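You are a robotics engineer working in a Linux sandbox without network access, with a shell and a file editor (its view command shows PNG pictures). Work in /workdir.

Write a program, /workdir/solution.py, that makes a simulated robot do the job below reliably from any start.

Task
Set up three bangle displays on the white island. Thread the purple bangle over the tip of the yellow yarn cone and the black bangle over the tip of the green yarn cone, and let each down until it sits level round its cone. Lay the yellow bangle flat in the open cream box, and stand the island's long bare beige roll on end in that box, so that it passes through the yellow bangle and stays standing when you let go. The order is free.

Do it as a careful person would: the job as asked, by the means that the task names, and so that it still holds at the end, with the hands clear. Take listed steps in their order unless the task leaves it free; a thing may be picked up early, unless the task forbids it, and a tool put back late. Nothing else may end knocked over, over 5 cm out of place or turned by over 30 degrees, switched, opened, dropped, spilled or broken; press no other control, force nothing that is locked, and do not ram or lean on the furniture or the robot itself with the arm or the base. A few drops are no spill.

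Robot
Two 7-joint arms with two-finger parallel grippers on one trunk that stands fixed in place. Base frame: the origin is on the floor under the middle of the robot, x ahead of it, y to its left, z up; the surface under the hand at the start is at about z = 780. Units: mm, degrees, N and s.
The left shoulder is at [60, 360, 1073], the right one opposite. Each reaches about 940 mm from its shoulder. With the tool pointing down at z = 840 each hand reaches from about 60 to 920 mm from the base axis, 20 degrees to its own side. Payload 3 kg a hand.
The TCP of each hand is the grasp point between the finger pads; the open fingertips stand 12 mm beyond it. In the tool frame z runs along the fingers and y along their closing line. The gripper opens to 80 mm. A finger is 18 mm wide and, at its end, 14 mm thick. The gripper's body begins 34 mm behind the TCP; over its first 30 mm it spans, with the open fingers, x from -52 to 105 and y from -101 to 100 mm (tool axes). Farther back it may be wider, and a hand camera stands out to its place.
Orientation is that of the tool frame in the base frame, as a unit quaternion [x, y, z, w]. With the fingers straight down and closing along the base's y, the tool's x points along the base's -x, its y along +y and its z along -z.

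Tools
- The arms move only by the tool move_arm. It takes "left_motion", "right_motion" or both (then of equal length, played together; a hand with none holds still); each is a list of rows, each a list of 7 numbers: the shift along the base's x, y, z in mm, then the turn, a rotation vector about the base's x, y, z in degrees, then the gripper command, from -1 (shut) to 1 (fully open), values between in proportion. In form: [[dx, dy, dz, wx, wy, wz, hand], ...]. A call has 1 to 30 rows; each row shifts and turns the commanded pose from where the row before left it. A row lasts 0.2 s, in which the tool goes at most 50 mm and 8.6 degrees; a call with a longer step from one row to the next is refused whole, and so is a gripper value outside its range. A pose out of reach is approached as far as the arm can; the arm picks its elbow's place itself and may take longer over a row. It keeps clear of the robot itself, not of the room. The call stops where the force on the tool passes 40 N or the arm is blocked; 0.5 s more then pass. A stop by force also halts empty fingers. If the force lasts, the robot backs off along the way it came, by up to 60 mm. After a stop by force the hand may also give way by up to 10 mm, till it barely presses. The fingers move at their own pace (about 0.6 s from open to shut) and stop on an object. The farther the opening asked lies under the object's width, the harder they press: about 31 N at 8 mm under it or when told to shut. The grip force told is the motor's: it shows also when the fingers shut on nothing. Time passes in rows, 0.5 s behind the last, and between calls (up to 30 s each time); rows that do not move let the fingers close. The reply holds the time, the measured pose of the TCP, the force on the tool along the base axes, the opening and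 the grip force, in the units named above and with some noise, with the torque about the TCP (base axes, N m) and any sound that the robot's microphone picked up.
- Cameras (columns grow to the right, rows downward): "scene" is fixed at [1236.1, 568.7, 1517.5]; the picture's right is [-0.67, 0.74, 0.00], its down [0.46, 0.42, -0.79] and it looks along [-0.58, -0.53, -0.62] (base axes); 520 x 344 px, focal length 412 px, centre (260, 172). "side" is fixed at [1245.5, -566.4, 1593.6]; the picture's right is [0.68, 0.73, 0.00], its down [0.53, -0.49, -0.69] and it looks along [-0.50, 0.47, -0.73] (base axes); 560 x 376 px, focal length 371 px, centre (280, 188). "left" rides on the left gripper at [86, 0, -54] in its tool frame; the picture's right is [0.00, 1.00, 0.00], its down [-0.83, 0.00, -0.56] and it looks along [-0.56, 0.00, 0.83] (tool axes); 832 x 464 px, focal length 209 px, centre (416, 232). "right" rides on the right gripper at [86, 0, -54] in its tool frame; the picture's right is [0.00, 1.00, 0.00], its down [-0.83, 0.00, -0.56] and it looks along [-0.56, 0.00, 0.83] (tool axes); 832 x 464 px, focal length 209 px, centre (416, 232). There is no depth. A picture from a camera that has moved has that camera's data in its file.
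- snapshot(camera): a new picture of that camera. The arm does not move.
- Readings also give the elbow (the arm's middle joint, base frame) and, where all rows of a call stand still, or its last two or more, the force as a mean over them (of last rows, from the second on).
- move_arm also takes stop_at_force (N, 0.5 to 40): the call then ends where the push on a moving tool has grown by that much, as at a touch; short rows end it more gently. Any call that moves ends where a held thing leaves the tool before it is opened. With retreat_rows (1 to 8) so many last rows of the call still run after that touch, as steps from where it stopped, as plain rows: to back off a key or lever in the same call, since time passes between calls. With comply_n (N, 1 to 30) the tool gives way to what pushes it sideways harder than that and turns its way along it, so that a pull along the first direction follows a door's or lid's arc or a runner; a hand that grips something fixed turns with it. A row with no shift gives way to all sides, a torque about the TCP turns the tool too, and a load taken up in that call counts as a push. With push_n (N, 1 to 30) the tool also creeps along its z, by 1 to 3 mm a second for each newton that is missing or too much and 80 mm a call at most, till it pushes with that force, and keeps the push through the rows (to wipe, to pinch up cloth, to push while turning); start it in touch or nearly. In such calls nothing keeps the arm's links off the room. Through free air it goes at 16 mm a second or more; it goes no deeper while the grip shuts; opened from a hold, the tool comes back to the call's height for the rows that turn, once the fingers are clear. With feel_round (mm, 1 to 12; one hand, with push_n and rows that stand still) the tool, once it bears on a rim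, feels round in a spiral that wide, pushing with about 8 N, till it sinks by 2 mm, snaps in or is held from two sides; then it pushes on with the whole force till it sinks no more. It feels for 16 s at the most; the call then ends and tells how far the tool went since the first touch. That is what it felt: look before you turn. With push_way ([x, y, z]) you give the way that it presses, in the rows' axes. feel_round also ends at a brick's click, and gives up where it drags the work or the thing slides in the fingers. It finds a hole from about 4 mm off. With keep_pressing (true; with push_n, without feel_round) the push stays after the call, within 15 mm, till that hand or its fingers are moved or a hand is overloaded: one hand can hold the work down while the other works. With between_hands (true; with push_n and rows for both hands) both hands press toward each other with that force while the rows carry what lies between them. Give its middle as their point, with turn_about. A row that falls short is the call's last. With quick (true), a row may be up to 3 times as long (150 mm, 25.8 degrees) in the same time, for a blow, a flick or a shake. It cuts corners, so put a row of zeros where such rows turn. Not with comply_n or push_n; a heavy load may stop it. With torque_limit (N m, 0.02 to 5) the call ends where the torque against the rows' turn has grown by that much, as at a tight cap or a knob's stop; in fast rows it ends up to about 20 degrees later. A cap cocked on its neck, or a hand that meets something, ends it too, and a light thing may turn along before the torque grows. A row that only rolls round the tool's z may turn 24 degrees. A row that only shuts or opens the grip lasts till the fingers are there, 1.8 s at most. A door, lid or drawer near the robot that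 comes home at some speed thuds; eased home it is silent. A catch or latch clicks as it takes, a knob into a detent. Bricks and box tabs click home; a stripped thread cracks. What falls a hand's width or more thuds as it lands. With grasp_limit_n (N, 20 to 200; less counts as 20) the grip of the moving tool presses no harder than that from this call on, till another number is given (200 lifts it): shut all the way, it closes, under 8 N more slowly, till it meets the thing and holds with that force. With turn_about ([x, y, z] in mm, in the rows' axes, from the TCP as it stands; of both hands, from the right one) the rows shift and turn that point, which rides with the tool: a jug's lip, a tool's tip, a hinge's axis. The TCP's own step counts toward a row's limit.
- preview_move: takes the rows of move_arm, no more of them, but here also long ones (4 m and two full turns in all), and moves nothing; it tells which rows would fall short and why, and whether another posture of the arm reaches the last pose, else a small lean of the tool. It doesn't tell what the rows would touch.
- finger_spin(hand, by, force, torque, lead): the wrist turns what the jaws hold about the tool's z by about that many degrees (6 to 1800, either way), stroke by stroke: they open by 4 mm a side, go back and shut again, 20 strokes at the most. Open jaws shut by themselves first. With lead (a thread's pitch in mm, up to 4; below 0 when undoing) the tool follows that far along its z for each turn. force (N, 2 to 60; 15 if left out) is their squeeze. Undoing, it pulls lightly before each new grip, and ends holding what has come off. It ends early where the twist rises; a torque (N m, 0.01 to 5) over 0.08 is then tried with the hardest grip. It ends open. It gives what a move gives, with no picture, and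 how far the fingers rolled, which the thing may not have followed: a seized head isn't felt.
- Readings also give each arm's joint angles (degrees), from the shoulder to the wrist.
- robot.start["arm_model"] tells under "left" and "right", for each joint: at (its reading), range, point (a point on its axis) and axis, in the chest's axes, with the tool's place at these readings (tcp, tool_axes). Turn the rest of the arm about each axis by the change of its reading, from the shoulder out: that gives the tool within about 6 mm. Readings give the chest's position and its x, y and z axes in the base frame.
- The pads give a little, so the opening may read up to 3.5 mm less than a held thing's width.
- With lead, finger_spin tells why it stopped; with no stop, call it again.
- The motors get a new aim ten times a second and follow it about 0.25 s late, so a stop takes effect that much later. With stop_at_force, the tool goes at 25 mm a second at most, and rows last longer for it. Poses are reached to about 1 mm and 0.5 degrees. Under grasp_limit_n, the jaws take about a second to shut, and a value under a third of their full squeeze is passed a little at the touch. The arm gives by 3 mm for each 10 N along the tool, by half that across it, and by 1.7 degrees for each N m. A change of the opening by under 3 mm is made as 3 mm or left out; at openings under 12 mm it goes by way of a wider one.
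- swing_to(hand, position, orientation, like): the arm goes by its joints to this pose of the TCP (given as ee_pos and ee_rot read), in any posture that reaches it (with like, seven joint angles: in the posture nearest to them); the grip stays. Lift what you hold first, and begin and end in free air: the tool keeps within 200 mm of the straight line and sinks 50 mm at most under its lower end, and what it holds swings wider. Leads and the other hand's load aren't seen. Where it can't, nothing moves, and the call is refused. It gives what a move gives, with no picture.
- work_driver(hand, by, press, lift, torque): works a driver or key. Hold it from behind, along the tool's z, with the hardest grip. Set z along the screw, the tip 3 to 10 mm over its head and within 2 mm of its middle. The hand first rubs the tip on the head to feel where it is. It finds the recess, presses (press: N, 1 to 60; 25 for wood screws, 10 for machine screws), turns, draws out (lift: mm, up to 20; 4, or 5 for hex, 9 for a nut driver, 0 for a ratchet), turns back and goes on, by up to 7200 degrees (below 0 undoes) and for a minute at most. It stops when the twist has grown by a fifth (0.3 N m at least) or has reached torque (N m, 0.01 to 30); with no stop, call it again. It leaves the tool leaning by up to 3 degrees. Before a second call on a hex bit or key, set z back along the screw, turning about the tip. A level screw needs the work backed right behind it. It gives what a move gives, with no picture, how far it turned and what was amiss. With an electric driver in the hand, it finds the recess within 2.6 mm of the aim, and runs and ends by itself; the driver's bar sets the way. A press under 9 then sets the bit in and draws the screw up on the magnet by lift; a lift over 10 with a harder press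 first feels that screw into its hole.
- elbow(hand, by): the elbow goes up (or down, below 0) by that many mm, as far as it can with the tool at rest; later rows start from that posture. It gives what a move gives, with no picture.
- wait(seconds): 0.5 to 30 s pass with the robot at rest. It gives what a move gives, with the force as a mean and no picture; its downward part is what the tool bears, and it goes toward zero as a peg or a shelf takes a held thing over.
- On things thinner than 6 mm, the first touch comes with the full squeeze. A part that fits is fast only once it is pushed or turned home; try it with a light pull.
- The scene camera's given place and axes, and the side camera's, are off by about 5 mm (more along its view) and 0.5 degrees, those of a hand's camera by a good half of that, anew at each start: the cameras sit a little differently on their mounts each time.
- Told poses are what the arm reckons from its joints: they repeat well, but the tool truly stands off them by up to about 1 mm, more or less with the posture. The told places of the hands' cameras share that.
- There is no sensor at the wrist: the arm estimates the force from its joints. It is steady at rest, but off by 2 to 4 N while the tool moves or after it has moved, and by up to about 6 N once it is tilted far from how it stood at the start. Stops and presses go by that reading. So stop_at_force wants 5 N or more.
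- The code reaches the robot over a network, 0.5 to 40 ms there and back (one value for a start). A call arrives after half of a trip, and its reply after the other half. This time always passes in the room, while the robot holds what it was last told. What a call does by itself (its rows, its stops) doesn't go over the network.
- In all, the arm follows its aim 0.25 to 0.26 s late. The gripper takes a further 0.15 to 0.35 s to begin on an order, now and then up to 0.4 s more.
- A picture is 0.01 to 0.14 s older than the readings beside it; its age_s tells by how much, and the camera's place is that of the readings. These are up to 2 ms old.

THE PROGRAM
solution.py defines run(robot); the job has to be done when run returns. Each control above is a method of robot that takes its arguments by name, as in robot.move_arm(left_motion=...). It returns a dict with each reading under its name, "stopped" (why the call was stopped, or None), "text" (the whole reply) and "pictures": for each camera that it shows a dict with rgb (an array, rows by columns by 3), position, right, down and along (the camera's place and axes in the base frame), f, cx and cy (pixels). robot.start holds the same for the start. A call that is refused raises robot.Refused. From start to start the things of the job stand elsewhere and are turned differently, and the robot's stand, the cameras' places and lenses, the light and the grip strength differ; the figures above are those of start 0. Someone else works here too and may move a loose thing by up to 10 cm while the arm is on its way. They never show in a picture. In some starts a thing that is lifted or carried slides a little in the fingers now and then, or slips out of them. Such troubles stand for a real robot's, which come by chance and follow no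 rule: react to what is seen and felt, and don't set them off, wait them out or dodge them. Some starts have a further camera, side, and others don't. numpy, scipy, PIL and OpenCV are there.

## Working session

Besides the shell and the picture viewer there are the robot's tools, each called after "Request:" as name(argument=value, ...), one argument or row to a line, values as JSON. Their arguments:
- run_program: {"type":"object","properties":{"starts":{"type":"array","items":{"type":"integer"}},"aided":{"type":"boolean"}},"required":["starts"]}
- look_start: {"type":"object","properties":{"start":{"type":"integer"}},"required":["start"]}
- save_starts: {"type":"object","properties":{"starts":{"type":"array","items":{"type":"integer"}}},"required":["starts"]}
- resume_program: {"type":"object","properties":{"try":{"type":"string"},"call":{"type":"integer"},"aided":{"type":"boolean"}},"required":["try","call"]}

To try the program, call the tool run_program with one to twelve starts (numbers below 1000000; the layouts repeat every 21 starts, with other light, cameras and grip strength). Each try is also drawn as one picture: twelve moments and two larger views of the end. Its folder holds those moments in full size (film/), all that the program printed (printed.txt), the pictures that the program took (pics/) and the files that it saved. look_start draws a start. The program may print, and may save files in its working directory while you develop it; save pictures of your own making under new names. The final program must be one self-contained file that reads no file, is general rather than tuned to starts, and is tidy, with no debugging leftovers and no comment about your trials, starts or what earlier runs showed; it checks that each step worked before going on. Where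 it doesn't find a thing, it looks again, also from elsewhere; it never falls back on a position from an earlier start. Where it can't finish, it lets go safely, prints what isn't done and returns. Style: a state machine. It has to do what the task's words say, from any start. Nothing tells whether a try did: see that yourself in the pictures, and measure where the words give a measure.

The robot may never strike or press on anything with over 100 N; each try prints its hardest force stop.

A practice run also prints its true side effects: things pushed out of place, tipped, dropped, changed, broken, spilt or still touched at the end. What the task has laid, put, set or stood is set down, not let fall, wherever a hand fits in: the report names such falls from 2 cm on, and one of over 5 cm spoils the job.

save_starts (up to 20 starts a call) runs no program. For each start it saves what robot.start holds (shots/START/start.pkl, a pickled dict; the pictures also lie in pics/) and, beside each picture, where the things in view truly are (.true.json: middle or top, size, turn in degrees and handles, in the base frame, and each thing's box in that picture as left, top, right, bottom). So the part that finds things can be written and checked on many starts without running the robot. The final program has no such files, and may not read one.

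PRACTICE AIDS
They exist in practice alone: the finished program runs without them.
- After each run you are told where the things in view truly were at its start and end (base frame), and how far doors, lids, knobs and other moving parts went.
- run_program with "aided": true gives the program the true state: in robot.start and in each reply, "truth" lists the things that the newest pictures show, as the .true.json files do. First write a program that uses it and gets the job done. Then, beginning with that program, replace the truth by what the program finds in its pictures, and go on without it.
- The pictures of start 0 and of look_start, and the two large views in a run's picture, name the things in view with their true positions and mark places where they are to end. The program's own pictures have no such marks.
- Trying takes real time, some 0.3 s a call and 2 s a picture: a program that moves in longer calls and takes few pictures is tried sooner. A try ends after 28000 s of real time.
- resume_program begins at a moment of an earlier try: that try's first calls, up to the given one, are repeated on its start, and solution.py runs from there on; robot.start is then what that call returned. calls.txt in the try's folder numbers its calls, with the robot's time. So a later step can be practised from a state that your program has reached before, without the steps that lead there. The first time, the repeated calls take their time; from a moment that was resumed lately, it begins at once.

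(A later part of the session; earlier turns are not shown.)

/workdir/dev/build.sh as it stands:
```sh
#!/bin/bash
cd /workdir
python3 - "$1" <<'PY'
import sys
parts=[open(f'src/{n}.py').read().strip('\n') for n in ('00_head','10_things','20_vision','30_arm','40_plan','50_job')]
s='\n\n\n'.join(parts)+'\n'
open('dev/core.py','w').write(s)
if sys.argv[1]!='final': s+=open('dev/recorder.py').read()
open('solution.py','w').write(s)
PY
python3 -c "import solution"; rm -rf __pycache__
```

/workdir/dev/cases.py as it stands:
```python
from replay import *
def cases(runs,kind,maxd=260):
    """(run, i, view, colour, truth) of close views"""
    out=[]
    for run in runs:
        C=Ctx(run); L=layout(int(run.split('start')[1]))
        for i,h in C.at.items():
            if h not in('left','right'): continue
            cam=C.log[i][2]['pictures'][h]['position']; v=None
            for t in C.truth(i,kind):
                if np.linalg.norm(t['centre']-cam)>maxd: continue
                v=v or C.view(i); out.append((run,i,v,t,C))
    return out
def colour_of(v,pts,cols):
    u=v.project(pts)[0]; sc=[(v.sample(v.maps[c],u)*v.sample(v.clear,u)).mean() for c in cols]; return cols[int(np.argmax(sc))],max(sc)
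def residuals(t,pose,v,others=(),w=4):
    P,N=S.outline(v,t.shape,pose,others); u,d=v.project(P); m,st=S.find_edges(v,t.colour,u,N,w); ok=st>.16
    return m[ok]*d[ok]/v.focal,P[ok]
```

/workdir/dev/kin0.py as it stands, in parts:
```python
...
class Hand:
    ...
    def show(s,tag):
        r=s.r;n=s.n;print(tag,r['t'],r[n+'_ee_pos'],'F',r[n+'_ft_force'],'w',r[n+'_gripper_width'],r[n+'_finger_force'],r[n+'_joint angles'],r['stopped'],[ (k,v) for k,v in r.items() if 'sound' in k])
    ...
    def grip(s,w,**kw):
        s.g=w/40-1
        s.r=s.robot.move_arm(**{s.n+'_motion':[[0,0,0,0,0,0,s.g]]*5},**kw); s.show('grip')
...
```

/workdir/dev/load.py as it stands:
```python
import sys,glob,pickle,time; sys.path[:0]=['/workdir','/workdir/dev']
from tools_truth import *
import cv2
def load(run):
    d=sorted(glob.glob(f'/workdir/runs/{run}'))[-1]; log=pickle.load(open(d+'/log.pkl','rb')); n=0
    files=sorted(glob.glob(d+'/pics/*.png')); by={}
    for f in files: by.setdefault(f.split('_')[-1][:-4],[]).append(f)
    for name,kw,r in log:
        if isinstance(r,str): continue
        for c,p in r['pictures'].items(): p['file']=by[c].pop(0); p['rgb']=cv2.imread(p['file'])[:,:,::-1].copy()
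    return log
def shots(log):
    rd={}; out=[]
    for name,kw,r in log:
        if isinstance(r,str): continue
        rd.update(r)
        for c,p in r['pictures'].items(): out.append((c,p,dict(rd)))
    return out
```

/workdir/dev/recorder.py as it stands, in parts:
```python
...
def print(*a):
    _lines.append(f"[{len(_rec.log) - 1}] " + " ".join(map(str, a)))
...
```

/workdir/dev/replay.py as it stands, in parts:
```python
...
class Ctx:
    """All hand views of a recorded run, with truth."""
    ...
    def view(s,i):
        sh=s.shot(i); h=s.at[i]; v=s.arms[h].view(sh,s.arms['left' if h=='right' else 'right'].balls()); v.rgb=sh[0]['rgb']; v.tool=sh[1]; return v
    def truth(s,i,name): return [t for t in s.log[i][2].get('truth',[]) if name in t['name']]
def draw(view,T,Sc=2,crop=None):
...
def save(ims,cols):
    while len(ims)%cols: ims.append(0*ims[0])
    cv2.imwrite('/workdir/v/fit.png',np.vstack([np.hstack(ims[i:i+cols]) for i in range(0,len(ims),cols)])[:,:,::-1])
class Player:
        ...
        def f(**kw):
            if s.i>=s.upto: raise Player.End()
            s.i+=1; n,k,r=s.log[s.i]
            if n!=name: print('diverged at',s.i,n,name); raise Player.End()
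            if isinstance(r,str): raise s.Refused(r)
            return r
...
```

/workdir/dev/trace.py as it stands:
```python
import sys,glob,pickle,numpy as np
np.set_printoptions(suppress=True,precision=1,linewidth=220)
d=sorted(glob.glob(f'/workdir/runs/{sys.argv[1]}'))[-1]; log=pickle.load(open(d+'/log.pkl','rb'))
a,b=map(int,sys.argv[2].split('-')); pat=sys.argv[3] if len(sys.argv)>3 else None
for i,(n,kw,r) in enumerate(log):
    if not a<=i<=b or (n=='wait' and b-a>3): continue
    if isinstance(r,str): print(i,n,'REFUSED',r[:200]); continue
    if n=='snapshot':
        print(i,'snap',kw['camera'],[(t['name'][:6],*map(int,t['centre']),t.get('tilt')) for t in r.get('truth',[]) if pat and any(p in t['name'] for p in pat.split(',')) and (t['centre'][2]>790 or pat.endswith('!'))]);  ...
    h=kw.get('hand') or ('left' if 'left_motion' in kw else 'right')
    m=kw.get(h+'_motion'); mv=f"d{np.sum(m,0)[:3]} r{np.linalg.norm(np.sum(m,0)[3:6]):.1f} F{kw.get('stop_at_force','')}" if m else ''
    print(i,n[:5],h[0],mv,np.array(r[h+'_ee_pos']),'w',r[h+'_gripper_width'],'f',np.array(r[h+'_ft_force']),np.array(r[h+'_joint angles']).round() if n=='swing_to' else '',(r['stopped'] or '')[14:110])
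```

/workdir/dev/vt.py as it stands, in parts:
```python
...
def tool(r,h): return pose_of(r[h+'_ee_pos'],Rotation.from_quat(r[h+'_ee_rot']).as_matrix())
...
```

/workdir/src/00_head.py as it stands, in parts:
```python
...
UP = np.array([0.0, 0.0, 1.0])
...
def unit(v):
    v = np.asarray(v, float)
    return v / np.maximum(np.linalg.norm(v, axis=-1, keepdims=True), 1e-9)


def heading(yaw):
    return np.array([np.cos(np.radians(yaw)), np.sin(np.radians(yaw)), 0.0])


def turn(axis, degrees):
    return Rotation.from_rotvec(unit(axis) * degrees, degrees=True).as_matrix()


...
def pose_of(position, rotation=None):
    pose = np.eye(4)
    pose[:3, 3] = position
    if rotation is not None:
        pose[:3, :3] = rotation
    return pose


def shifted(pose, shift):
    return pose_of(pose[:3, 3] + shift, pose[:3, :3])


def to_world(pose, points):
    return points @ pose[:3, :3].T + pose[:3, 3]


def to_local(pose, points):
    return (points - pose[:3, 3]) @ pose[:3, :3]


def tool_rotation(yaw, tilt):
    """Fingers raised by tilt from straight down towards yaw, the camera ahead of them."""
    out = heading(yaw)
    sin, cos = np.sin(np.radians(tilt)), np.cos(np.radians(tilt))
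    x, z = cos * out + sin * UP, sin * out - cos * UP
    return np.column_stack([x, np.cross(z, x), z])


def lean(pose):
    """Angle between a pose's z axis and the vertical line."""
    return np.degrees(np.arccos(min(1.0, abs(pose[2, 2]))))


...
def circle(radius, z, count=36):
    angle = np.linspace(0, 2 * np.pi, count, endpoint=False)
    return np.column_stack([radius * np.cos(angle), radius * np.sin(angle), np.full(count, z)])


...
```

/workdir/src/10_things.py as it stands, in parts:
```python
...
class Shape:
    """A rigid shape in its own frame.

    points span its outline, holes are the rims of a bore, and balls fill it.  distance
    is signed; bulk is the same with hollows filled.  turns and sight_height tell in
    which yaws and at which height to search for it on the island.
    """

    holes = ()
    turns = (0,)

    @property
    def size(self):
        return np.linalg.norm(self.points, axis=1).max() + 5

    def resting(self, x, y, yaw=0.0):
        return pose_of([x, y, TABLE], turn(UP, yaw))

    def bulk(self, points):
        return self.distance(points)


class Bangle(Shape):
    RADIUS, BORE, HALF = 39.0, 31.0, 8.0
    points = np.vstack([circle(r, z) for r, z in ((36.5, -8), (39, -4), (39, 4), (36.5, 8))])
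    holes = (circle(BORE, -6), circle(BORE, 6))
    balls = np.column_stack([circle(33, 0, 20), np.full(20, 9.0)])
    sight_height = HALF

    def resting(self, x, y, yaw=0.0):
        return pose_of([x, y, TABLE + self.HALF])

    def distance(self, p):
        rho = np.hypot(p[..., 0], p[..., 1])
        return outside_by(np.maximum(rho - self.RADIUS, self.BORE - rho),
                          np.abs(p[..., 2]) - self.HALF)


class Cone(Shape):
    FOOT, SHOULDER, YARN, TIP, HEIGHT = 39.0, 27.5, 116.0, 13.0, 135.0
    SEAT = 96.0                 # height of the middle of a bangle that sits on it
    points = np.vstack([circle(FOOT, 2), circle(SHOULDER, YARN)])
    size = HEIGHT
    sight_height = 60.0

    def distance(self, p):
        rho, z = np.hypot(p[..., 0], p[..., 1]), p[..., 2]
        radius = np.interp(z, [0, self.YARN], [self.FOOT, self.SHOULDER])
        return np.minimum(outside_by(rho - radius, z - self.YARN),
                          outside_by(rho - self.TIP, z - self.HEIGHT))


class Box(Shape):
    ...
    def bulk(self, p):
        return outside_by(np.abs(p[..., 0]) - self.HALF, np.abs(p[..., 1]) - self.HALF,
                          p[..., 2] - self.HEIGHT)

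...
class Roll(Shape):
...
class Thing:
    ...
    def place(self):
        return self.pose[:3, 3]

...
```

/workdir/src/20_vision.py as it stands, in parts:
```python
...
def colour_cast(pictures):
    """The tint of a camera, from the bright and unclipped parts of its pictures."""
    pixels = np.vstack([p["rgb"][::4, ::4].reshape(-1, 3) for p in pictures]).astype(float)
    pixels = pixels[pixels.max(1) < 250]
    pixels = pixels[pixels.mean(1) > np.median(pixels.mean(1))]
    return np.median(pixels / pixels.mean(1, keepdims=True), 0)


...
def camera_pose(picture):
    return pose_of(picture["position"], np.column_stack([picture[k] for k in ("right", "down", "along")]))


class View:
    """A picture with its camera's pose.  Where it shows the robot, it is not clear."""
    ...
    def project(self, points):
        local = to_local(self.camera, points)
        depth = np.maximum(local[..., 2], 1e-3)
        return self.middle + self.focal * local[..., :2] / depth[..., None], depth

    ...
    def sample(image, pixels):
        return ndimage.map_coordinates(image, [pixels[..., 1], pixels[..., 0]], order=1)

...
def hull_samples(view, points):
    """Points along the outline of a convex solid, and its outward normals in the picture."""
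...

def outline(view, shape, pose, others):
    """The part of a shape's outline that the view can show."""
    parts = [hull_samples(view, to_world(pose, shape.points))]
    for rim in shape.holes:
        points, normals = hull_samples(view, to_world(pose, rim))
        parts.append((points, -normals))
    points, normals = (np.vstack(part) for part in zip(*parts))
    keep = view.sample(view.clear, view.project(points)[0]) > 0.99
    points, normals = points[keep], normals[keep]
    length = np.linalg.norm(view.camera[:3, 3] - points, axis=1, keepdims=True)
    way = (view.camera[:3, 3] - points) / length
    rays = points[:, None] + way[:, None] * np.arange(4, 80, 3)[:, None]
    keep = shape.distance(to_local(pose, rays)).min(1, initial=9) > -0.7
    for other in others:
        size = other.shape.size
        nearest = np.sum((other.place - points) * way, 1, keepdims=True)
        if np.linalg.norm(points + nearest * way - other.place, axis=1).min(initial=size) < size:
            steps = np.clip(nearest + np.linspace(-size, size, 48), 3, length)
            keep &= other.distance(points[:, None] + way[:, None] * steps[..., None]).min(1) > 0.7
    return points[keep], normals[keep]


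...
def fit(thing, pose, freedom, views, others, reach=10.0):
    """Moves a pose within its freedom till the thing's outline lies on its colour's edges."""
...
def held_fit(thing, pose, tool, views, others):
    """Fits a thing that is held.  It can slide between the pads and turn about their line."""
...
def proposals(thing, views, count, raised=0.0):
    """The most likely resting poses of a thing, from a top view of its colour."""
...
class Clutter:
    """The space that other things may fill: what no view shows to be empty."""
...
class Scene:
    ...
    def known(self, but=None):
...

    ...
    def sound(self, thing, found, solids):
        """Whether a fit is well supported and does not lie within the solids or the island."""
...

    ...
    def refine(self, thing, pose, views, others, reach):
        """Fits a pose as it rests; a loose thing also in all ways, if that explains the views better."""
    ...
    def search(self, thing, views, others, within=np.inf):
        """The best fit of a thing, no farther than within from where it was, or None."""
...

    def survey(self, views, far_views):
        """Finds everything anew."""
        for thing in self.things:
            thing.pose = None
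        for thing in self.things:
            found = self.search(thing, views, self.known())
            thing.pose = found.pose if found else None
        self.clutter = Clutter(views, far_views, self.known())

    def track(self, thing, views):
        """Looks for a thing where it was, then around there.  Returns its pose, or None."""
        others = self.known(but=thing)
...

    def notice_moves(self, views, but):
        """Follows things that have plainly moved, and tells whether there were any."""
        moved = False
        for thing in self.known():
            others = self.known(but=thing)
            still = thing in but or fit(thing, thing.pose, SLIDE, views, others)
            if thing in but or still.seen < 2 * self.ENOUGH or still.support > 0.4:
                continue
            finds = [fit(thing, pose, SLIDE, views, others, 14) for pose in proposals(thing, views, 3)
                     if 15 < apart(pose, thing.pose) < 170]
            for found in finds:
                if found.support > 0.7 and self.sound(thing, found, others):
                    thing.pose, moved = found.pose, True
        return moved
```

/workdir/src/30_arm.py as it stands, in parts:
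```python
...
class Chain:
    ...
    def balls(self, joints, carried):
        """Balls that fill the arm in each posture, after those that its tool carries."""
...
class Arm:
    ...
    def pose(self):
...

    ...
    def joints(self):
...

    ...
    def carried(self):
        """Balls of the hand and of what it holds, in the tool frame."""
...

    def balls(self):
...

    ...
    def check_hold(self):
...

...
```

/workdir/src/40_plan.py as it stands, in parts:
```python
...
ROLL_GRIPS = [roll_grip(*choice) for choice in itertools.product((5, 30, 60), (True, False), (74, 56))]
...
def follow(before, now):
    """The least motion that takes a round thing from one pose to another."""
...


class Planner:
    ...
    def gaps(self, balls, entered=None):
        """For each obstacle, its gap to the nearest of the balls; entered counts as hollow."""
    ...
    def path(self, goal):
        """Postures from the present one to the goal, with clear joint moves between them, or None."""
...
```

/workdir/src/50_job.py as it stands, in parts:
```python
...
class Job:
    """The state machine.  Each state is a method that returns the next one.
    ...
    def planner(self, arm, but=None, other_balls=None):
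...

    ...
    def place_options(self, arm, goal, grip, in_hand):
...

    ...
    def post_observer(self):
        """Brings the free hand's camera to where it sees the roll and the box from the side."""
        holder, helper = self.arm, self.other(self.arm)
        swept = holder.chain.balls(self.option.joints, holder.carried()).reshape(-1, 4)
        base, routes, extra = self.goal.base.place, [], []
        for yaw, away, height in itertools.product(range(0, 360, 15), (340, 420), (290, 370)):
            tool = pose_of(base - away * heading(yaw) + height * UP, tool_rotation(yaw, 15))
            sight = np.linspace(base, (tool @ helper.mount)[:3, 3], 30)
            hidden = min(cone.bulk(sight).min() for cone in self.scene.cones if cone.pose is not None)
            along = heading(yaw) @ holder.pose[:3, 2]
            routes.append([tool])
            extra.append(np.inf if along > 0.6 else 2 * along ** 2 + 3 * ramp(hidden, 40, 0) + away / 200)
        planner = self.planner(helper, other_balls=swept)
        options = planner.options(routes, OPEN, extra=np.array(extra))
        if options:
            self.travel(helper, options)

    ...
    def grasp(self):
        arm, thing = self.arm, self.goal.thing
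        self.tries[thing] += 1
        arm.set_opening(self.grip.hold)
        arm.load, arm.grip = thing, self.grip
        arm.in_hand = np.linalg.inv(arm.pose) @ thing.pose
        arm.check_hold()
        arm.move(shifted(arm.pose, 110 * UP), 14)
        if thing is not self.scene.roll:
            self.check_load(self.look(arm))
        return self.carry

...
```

```bash
cd /workdir; python3 - <<'EOF'
s=open('src/20_vision.py').read()
a=s.index("def outline("); b=s.index("    for other in others:\n        size")
s=s[:a]+'''def outline(view, shape, pose, others):
    """The part of a shape's outline that the view can show.

    A bore counts only from afar: from near by, its glossy wall mirrors what lies behind it.
    """
    eye = view.camera[:3, 3]
    points, normals = hull_samples(view, to_world(pose, shape.points))
    for rim in shape.holes if np.linalg.norm(eye - pose[:3, 3]) > 220 else ():
        edge, inward = hull_samples(view, to_world(pose, rim))
        rays = edge[:, None] + unit(eye - edge)[:, None] * np.arange(-40, 41, 2)[:, None]
        through = shape.distance(to_local(pose, rays)).min(1, initial=0) > -1
        points, normals = np.vstack([points, edge[through]]), np.vstack([normals, -inward[through]])
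    keep = view.sample(view.clear, view.project(points)[0]) > 0.99
    length = np.linalg.norm(eye - points, axis=1, keepdims=True)
    way = (eye - points) / length
'''+s[b:]
open('src/20_vision.py','w').write(s)
s=open('src/10_things.py').read()
s=s.replace("RADIUS, BORE, HALF = 39.0, 31.0, 8.0","RADIUS, BORE, HALF = 38.0, 31.0, 8.0").replace("((36.5, -8), (39, -4), (39, 4), (36.5, 8))","((36.8, -8), (37.8, -2), (37.8, 2), (36.8, 8))").replace("circle(BORE, -6), circle(BORE, 6)","circle(BORE, -7), circle(BORE, 7)")
open('src/10_things.py','w').write(s)
EOF
dev/build.sh
cat > /tmp/a.py <<'EOF'
import sys; sys.path[:0]=['/workdir/dev']
from cases import *
from scipy.optimize import minimize
runs=['010_start64','010_start63']
def ring_of(C,i,v):
    o=[]
    for b in C.truth(i,'bangle'):
        if b['tilt']>3 and np.linalg.norm(b['centre']-v.tool[:3,3])<150: return None
        t=S.Thing('x','b',S.Bangle()); t.pose=S.pose_of(b['centre']); o.append(t)
    return o
K=[]
for run,i,v,tr,C in cases(runs,'cone',330):
    p=np.array(tr['centre']); p[2]=780; o=ring_of(C,i,v)
    c,s=colour_of(v,S.circle(22,110)+p,['green','yellow'])
    if s>.5 and o is not None and np.linalg.norm(v.project(p+[0,0,60])[0]-v.middle)<200: K.append((i,v,c,p,o))
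print(len(K)); K=K[:24]
B=S.Cone()
def cost(x,show=False):
    B.points=np.vstack([S.circle(x[0],2,48),S.circle(x[1],x[2],48)]); tot=[]
    for i,v,c,p,o in K:
        t=S.Thing(c,'b',B); f=S.fit(t,S.pose_of(p),S.SLIDE,[v],o,4); r,_=residuals(t,f.pose,v,o,6)
        tot.append(np.mean(np.minimum(r**2,3)) if len(r) else 3)
        if show: print(i,c,round(np.linalg.norm(v.camera[:3,3]-p)),f.pose[:2,3]-p[:2],round(np.sqrt(np.mean(r**2)),2),round(f.support,2),f.seen,end=' | ')
    return np.mean(tot)
r=minimize(cost,[39,27.5,116.],method='Nelder-Mead',options=dict(initial_simplex=[[39,27.5,116],[38,27.5,116],[39,26.5,116],[39,27.5,113]],maxfev=45)); print(r.x.tolist(),r.fun); cost(r.x,True)
K=[]
for run,i,v,tr,C in cases(runs,'bangle',600)[:150]:
    p=np.array(tr['centre'])
    if p[2]!=788 or np.linalg.norm(v.camera[:3,3]-p)<230: continue
    c,s=colour_of(v,S.circle(35,4)+p,['purple','black','yellow'])
    if s>.6: K.append((v,c,p))
print(); B=S.Bangle()
for bore in (30,31,32,33):
    B.BORE=bore; B.holes=(S.circle(bore,-7),S.circle(bore,7)); rs=[]; ro=[]
    for v,c,p in K:
        t=S.Thing(c,'b',B); f=S.fit(t,S.pose_of(p),S.SLIDE,[v],[],6); r,P=residuals(t,f.pose,v,(),2.5); inner=np.linalg.norm((P-f.pose[:3,3])[:,:2],axis=1)<35
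        rs+=list(r[inner]); ro+=list(r[~inner])
    print(bore,len(K),np.median(rs),np.median(ro))
EOF
python3 /tmp/a.py 2>&1 | grep -v Warn
```

```text
3
[40.83338202171082, 28.66747320022354, 114.8732345170958] 0.5056678902743988
209 green 318 [ 0.8 -0.5] 0.91 0.94 48 | 356 green 387 [0.2 2. ] 1.68 0.98 55 | 126 yellow 310 [-0.2 -0.1] 0.47 1.0 64 | 
30 10 -1.4758065012865134 -0.814460713770415
31 10 -0.5480052876069886 -0.8021034965759167
32 10 0.39871625054119153 -0.739568354047382
33 10 1.3903735236836394 -0.6026528573982386
```

```bash
cd /workdir; grep -n -B4 -A1 Setback runs/010_start64/states.txt | sed -n 10,50p | cut -d' ' -f2- | tr '\n' ' '; echo; python3 dev/trace.py 010_start64 345-358 roll
```

```text
--  <choose 253-253 cpu 3.9 right cream roll Standing cost 0.5>  <reach 253-263 cpu 0.2 >  <grasp 263-265 cpu 0.0 >  <carry 265-265 cpu 0.0 cost 2.7> Setback: there is no clear way for the right arm.  <recover 265-267 cpu 0.0 >  <carry 267-267 cpu 0.0 cost 2.7> Setback: there is no clear way for the right arm.  <recover 267-268 cpu 0.0 > --  <choose 299-299 cpu 3.9 right cream roll Standing cost 1.3>  <reach 299-309 cpu 0.2 >  <grasp 309-311 cpu 0.0 >  <carry 311-311 cpu 0.0 cost 2.7> Setback: there is no clear way for the right arm.  <recover 311-313 cpu 0.0 > --  <reach 334-343 cpu 0.2 >  <grasp 343-345 cpu 0.0 >  <carry 345-354 cpu 0.4 cost 0.9>  <lower 354-356 cpu 0.0 > Setback: the cream roll does not sit in the fingers as it should.  <recover 356-357 cpu 0.0 > --  <choose 383-383 cpu 3.8 left cream roll Standing cost 0.9>  <reach 383-392 cpu 0.2 >  <grasp 392-394 cpu 0.0 >  <carry 394-394 cpu 0.0 cost 1.3> Setback: there is no clear way for the left arm.  <recover 394-396 cpu 0.0 > --  <reach 416-425 cpu 0.3 >  <grasp 425-427 cpu 0.0 >  <carry 427-433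 cpu 0.4 cost 2.9>  <lower 433-435 cpu 0.0 > Setback: the cream roll does not sit in the fingers as it should.  <recover 435-437 cpu 0.0 > --  <reach 456-465 cpu 0.2 >  <grasp 465-467 cpu 0.0 > 
345 move_ l d[  0.   0. 110.] r0.0 F [752.6 160.2 912.6] w 40.6 f [ 0.9  1.5 -2.7]  
346 swing l  [ 744.   161.9 1049.7] w 40.6 f [ 1.4  0.1 -2.8] [   8.   26.   11.   89.   -8.   57. -158.] 
347 swing l  [ 749.1  147.5 1033.4] w 40.6 f [ 0.1  0.9 -1.1] [  21.   27.    4.   93.  -48.   55. -118.] 
348 swing l  [ 753.4   76.5 1048.2] w 40.6 f [ 0.2  1.4 -1.4] [ 33.  28.  -2.  97. -87.  53. -76.] 
349 swing l  [ 717.   -43.9 1054.3] w 40.6 f [-2.1  1.1 -1.1] [  44.   29.   -6.  101. -128.   51.  -35.] 
350 swing r  [ 577.5 -415.1 1273.4] w 80.0 f [ 1.2 -1.3  1.6] [  16.  -24.  -19.  121.  -10.   54. -124.] 
351 swing r  [ 616.5 -407.2 1242.1] w 80.0 f [ 1.3 -1.4  0.2] [ 10. -13. -13. 114.  -3.  59. -74.] 
352 swing r  [ 655.6 -397.6 1196.5] w 80.0 f [ 1.5 -0.2  0.1] [  7.  -2. -11. 106.   3.  63. -22.] 
353 swing r  [ 690.8 -390.  1141.1] w 80.0 f [ 1.5 -0.7  1.4] [ 0.  9. -6. 98. 10. 67. 28.] 
354 swing r  [ 719.2 -383.3 1078. ] w 80.0 f [-1.  -0.4  1. ] [-3. 20. -4. 90. 17. 72. 78.] 
356 snap right [('bracel', 719, -43, 989, 90)]
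358 swing r  [ 691.  -392.  1139.6] w 80.0 f [-1.1 -2.1  0.7] [-0. 10. -6. 98. 10. 68. 27.] 
```

```bash
cd /workdir; sed -i 's/RADIUS, BORE, HALF = 38.0, 31.0, 8.0/RADIUS, BORE, HALF = 38.0, 31.5, 8.0/' src/10_things.py; dev/build.sh
cat >> dev/replay.py <<'EOF'
def job_at(C,i,survey):
    """Job with the scene from the six survey snapshots that end before call `survey`, and readings of call i."""
    class R: start=C.rd0
    J=S.Job(R); idx=[k for k,c in C.at.items() if c in('left','right') and k<=survey][-6:]
    V=[C.view(k) for k in idx]; balls=np.vstack([a.balls() for a in C.arms.values()])
    F=[C.log[k][2]['pictures'][c] for k,c in C.at.items() if c in('scene','side') and idx[-1]<k<=survey]
    J.scene.survey(V,[S.View(p,S.colour_cast([p]),S.camera_pose(p),balls) for p in F]); J.V=V
    for a in J.arms: a.mount,a.cast=C.arms[a.side].mount,C.arms[a.side].cast
    J.arms[0].readings.update(C.reads[i]); return J
EOF
cat > /tmp/a.py <<'EOF'
import sys; sys.path[:0]=['/workdir/dev']
from replay import *
C=Ctx('010_start64'); sv=[k for k,c in C.at.items() if c=='side']; print(sv)
J=job_at(C,311,max(k for k in sv if k<311)); a=J.arms[1]; J.arm=a; roll=J.scene.roll; print([(t.name,t.place) for t in J.scene.known()])
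tool=S.shifted(a.pose,-110*S.UP); a.load=roll; a.grip=S.ROLL_GRIPS[4]; a.in_hand=np.linalg.inv(tool)@roll.pose; print(a.in_hand.round(2),a.joints)
o=J.place_options(a,J.goals[3],a.grip,a.in_hand); print(len(o),[(round(x.cost,1),x.joints[0].round()) for x in o[:3]])
P=J.planner(a); print('start gaps',P.gaps(a.chain.balls(a.joints[None],a.carried())))
if o: print('goal gaps',P.gaps(a.chain.balls(o[0].joints[:1],a.carried())),P.path(o[0].joints[0]))
v=C.view(356); t=S.Thing('cream','roll',S.Roll()); t.pose=S.pose_of([719,-43,989]); print(C.truth(356,'roll'))
J=job_at(C,356,max(k for k in sv if k<356)); oth=J.scene.known(but=J.scene.roll)
f=S.held_fit(t,t.pose,J.arms[0].pose,[v],oth); print(f.pose[:3,3],S.lean(f.pose),f.support,f.seen)
m=cv2.resize((v.maps['cream']*255).astype(np.uint8),None,fx=2,fy=2)[...,None].repeat(3,2)[:800,400:1264]
save([draw(v,[t]+oth,2,(200,0,632,400)),m],2)
EOF
python3 /tmp/a.py
```

```text
[27, 97, 299, 541, 600]
[('green cone', array([ 712.1, -244.2,  780. ])), ('cream box', array([717.9, -43.8, 780. ])), ('cream roll', array([ 513.5, -147.2,  801. ])), ('black bangle', array([ 712.1, -244.8,  876. ])), ('yellow bangle', array([717.4, -43.7, 792. ])), ('brown bangle', array([ 628.7, -401.5,  788. ]))]
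[[ -0.    0.   -1.  -58.4]
 [ -0.    1.    0.   -0.7]
 [  1.    0.   -0.    1.4]
 [  0.    0.    0.    1. ]] [  9.7   0.2  10.7 145.    0.   35.  -45. ]
0 []
start gaps [[112.1 102.8 110.  138.  191.7 244.1 331.3  41.7 231.3]]
[{'name': 'bracelet roll', 'centre': [719.0, -43.0, 989.0], 'size': [270.0, 42.0, 42.0], 'yaw': 56.0, 'tilt': 90, 'foot_top_z': [854.0, 1124.0]}]
[719. -43. 989.] 0.0 0.0 0
```

View /workdir/v/fit.png

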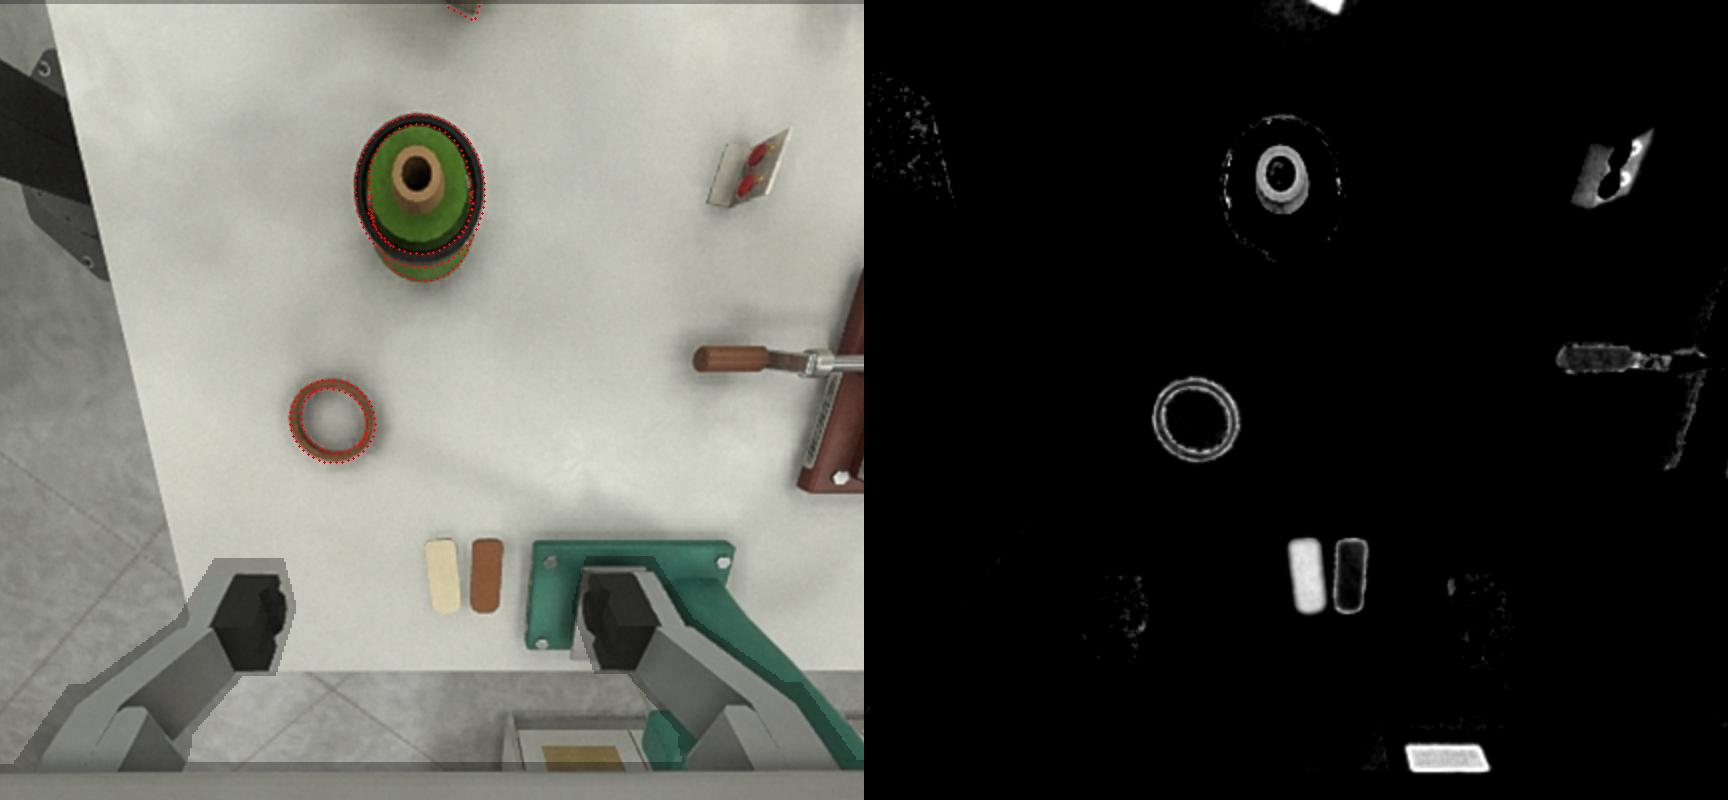

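```bash
cd /workdir; python3 - <<'EOF'
s=open('src/50_job.py').read()
a=s.index("        for yaw, away, height in itertools"); b=s.index("            along = heading(yaw)")
s=s[:a]+'''        for yaw, away, height, spin in itertools.product(range(0, 360, 20), (270, 340), (340, 410), (0, 180)):
            eye = base - away * heading(yaw) + height * UP
            camera = pose_of(eye, tool_rotation(yaw, 48) @ turn(UP, 90 + spin))
            tool, sight = camera @ np.linalg.inv(helper.mount), np.linspace(base, eye, 30)
            hidden = min(cone.bulk(sight).min() for cone in self.scene.cones if cone.pose is not None)
'''+s[b:]
s=s.replace('''        arm.in_hand = np.linalg.inv(arm.pose) @ thing.pose
        arm.check_hold()''','''        planned = arm.pose @ self.grip.in_hand
        arm.in_hand = np.linalg.inv(arm.pose) @ follow(planned, thing.pose) @ planned
        arm.check_hold()''')
open('src/50_job.py','w').write(s)

s=open('src/20_vision.py').read()
s=s.replace('''    keep = view.sample(view.clear, view.project(points)[0]) > 0.99
''','''    pixels = view.project(points)[0]
    keep = view.sample(view.clear, pixels) > 0.99
    for colour in shape.veils:
        keep &= view.sample(view.maps[colour], pixels + normals) < 0.5
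''')
a=s.index("    def survey(self, views, far_views):"); b=s.index("    def notice_moves")
s=s[:a]+'''    def track(self, thing, views, within=170):
        """Looks for a thing where it was, then around there.  Returns its pose, or None."""
        others = self.known(but=thing)
        found = thing.pose is not None and self.refine(thing, thing.pose, views, others, 10)
        if not (found and self.sound(thing, found, [])):
            found = self.search(thing, views, others, within)
        return found.pose if found else None

    def survey(self, views, far_views):
        """Finds everything.  What is missed gets a second look, once the rest is known."""
        for thing in self.things:
            thing.pose = self.track(thing, views, np.inf)
        for thing in self.things:
            if thing.pose is None:
                thing.pose = self.track(thing, views)
        self.clutter = Clutter(views, far_views, self.known())

'''+s[b:]
open('src/20_vision.py','w').write(s)
s=open('src/10_things.py').read()
s=s.replace('''    holes = ()
''','''    holes = veils = ()
''').replace('''    size = HEIGHT
''','''    size = HEIGHT
    veils = ("purple", "black")
''').replace('''points span its outline, holes are the rims of a bore, and balls fill it.  distance
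    is signed; bulk is the same with hollows filled.  turns and sight_height tell in
    which yaws and at which height to search for it on the island.''','''points span its outline, holes are the rims of a bore, and balls fill it.  veils are
    colours that may lie over it.  distance is signed; bulk is the same with hollows
    filled.  turns and sight_height tell in which yaws and at which height to search for it.''')
open('src/10_things.py','w').write(s)
EOF
dev/build.sh
cat > /tmp/a.py <<'EOF'
import sys; sys.path[:0]=['/workdir/dev']
from replay import *
print(S.tool_rotation(0,48)@S.turn(S.UP,90))
C=Ctx('010_start64'); 
for sv in (97,299,541,600):
    J=job_at(C,sv,sv); print(sv,[(t.name,t.place.round().tolist(),round(S.lean(t.pose)),round(S.fit(t,t.pose,S.SLIDE,J.V,J.scene.known(but=t),3).support,2)) for t in J.scene.known()])
print([(t['name'][:6],t['centre'],t['tilt']) for t in C.log[96][2]['truth'] if 'tilt' in t])
C=Ctx('010_start63'); sv=[k for k,c in C.at.items() if c=='side']; print(sv)
EOF
python3 /tmp/a.py; sed -n 12,30p runs/010_start63/states.txt | tr '\n' ' '; python3 dev/trace.py 010_start63 160-172 bangle
```

```text
[[ 0.  -0.7  0.7]
 [-1.  -0.   0. ]
 [ 0.  -0.7 -0.7]]
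97 [('yellow cone', [860.0, -1.0, 780.0], 0, np.float64(0.88)), ('green cone', [712.0, -244.0, 780.0], 0, np.float64(0.89)), ('cream box', [718.0, -43.0, 780.0], 0, np.float64(1.0)), ('cream roll', [520.0, -150.0, 801.0], 90, np.float64(0.96)), ('purple bangle', [857.0, -4.0, 893.0], 9, np.float64(0.91)), ('black bangle', [915.0, -409.0, 788.0], 0, np.float64(0.98)), ('yellow bangle', [790.0, 134.0, 788.0], 0, np.float64(1.0)), ('brown bangle', [628.0, -401.0, 788.0], 0, np.float64(0.99))]
299 [('green cone', [712.0, -244.0, 780.0], 0, np.float64(0.88)), ('cream box', [718.0, -44.0, 780.0], 0, np.float64(1.0)), ('cream roll', [513.0, -147.0, 801.0], 90, np.float64(0.98)), ('black bangle', [712.0, -245.0, 876.0], 0, np.float64(0.95)), ('yellow bangle', [717.0, -44.0, 792.0], 0, np.float64(0.77)), ('brown bangle', [629.0, -401.0, 788.0], 0, np.float64(1.0))]
541 [('green cone', [712.0, -245.0, 780.0], 0, np.float64(0.88)), ('cream box', [718.0, -44.0, 780.0], 0, np.float64(0.99)), ('cream roll', [627.0, 167.0, 801.0], 90, np.float64(0.99)), ('black bangle', [711.0, -245.0, 876.0], 0, np.float64(0.95)), ('yellow bangle', [721.0, -45.0, 792.0], 0, np.float64(0.75)), ('brown bangle', [628.0, -401.0, 788.0], 0, np.float64(1.0))]
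600 [('green cone', [712.0, -245.0, 780.0], 0, np.float64(0.9)), ('cream box', [718.0, -44.0, 780.0], 0, np.float64(1.0)), ('cream roll', [627.0, 163.0, 801.0], 90, np.float64(0.98)), ('black bangle', [712.0, -245.0, 876.0], 0, np.float64(0.96)), ('yellow bangle', [719.0, -42.0, 792.0], 0, np.float64(0.71)), ('brown bangle', [628.0, -401.0, 788.0], 0, np.float64(1.0))]
[('bangle', [855.0, -4.0, 894.0], 22), ('yarn c', [859.0, -2.0, 847.0], 0), ('bangle', [914.0, -408.0, 788.0], 0), ('yarn c', [711.0, -244.0, 847.0], 0), ('bangle', [789.0, 135.0, 788.0], 0), ('small ', [717.0, -43.0, 802.0], 0), ('bracel', [519.0, -148.0, 801.0], 0)]
[27, 98]
  <recover 68-69 cpu 0.0 >   <let_go 69-73 cpu 0.0 >   <recover 73-77 cpu 0.0 >   <survey 77-98 cpu 3.8 >   <choose 98-98 cpu 1.7 left purple bangle OnCone cost 2.4>   <reach 98-109 cpu 0.5 >   <grasp 109-113 cpu 0.1 >   <carry 113-114 cpu 0.2 cost 3.3>   <lower 114-121 cpu 0.3 >   <release 121-128 cpu 0.1 >   <choose 128-128 cpu 2.7 right yellow bangle InBox cost 1.0>   <reach 128-136 cpu 0.2 >   <grasp 136-140 cpu 0.1 >   <carry 140-142 cpu 0.3 cost 2.8>   <lower 142-149 cpu 0.3 >   <release 149-157 cpu 0.1 >   <choose 157-157 cpu 4.2 right cream roll Standing cost 0.4>   <reach 157-167 cpu 0.2 >   <grasp 167-169 cpu 0.0 > 160 swing r  [644.2 -65.6 980.3] w 73.8 f [-3.6 -1.4  1.2] [ 28.  21.  -1. 104.   0.  50. -81.] 
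161 swing r  [647.1 -64.3 922.3] w 73.8 f [-1.9  0.5 -0.8] [ 27.  28.  -0. 102.   0.  50. -81.] 
163 snap right [('bangle', 836, 61, 876, 3), ('bangle', 805, -149, 792, 0)]
164 move_ r d[ -1.4   0.1 -80. ] r0.3 F [645.1 -64.3 842. ] w 73.8 f [-0.5 -0.2 -0.6]  
166 snap right [('bangle', 836, 61, 876, 3), ('bangle', 805, -149, 792, 0)]
167 move_ r d[  0.5   0.1 -40. ] r0.2 F6 [646.1 -64.6 802.6] w 73.8 f [ 0.6 -0.7 -0.6]  
168 move_ r d[0. 0. 0.] r0.0 F [646.  -64.6 802.6] w 40.8 f [ 0.7 -0.6 -0.5]  
169 move_ r d[  0.   0. 110.] r0.0 F [645.8 -63.7 912.8] w 40.8 f [-2.1  0.4 -2.5]  
171 move_ r d[  0.   0. 110.] r0.0 F10 [ 646.4  -64.3 1022.1] w 40.8 f [-0.1  0.3 -2.2]  
172 swing r  [554.  -39.7 902.9] w 40.8 f [-0.6  0.8 -1.1] [ 34.  20.  -1. 119.   0.  41. -52.] 
```

```bash
cd /workdir; cat > /tmp/a.py <<'EOF'
import sys; sys.path[:0]=['/workdir/dev']
from replay import *
C=Ctx('010_start64'); J=job_at(C,299,299); t=J.scene.cones[0]; V=J.V
for p in S.proposals(t,V,6): f=S.fit(t,p,S.SLIDE,V,[],14); print(p[:3,3],f.pose[:3,3],f.support,f.seen)
f=S.fit(t,S.pose_of([862,-3,780]),S.SLIDE,V,[],14); print(f.pose[:3,3],f.support,f.seen); t.pose=f.pose
ims=[]
for v in V:
    u=v.project(t.place+[0,0,60])[0].astype(int); Sc=3
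    im=draw(v,[t],Sc); m=cv2.resize((v.maps['yellow']*255).astype(np.uint8),None,fx=Sc,fy=Sc,interpolation=0)[...,None].repeat(3,2)
    c=lambda a:np.pad(a,((600,600),(600,600),(0,0)))[600+(u[1]-40)*Sc:600+(u[1]+40)*Sc,600+(u[0]-40)*Sc:600+(u[0]+40)*Sc]
    ims.append(np.vstack([c(im),c(m)]))
save(ims,6)
EOF
python3 /tmp/a.py
```

```text
[854. -40. 780.] [855.2 -36.5 780. ] 0.13653136531365315 271
[858.  36. 780.] [858.2  32.  780. ] 0.12867647058823528 272
[742. -36. 780.] [727.7 -40.8 780. ] 0.3346153846153846 260
[862.8  -2.6 780. ] 0.8488372093023255 258
```

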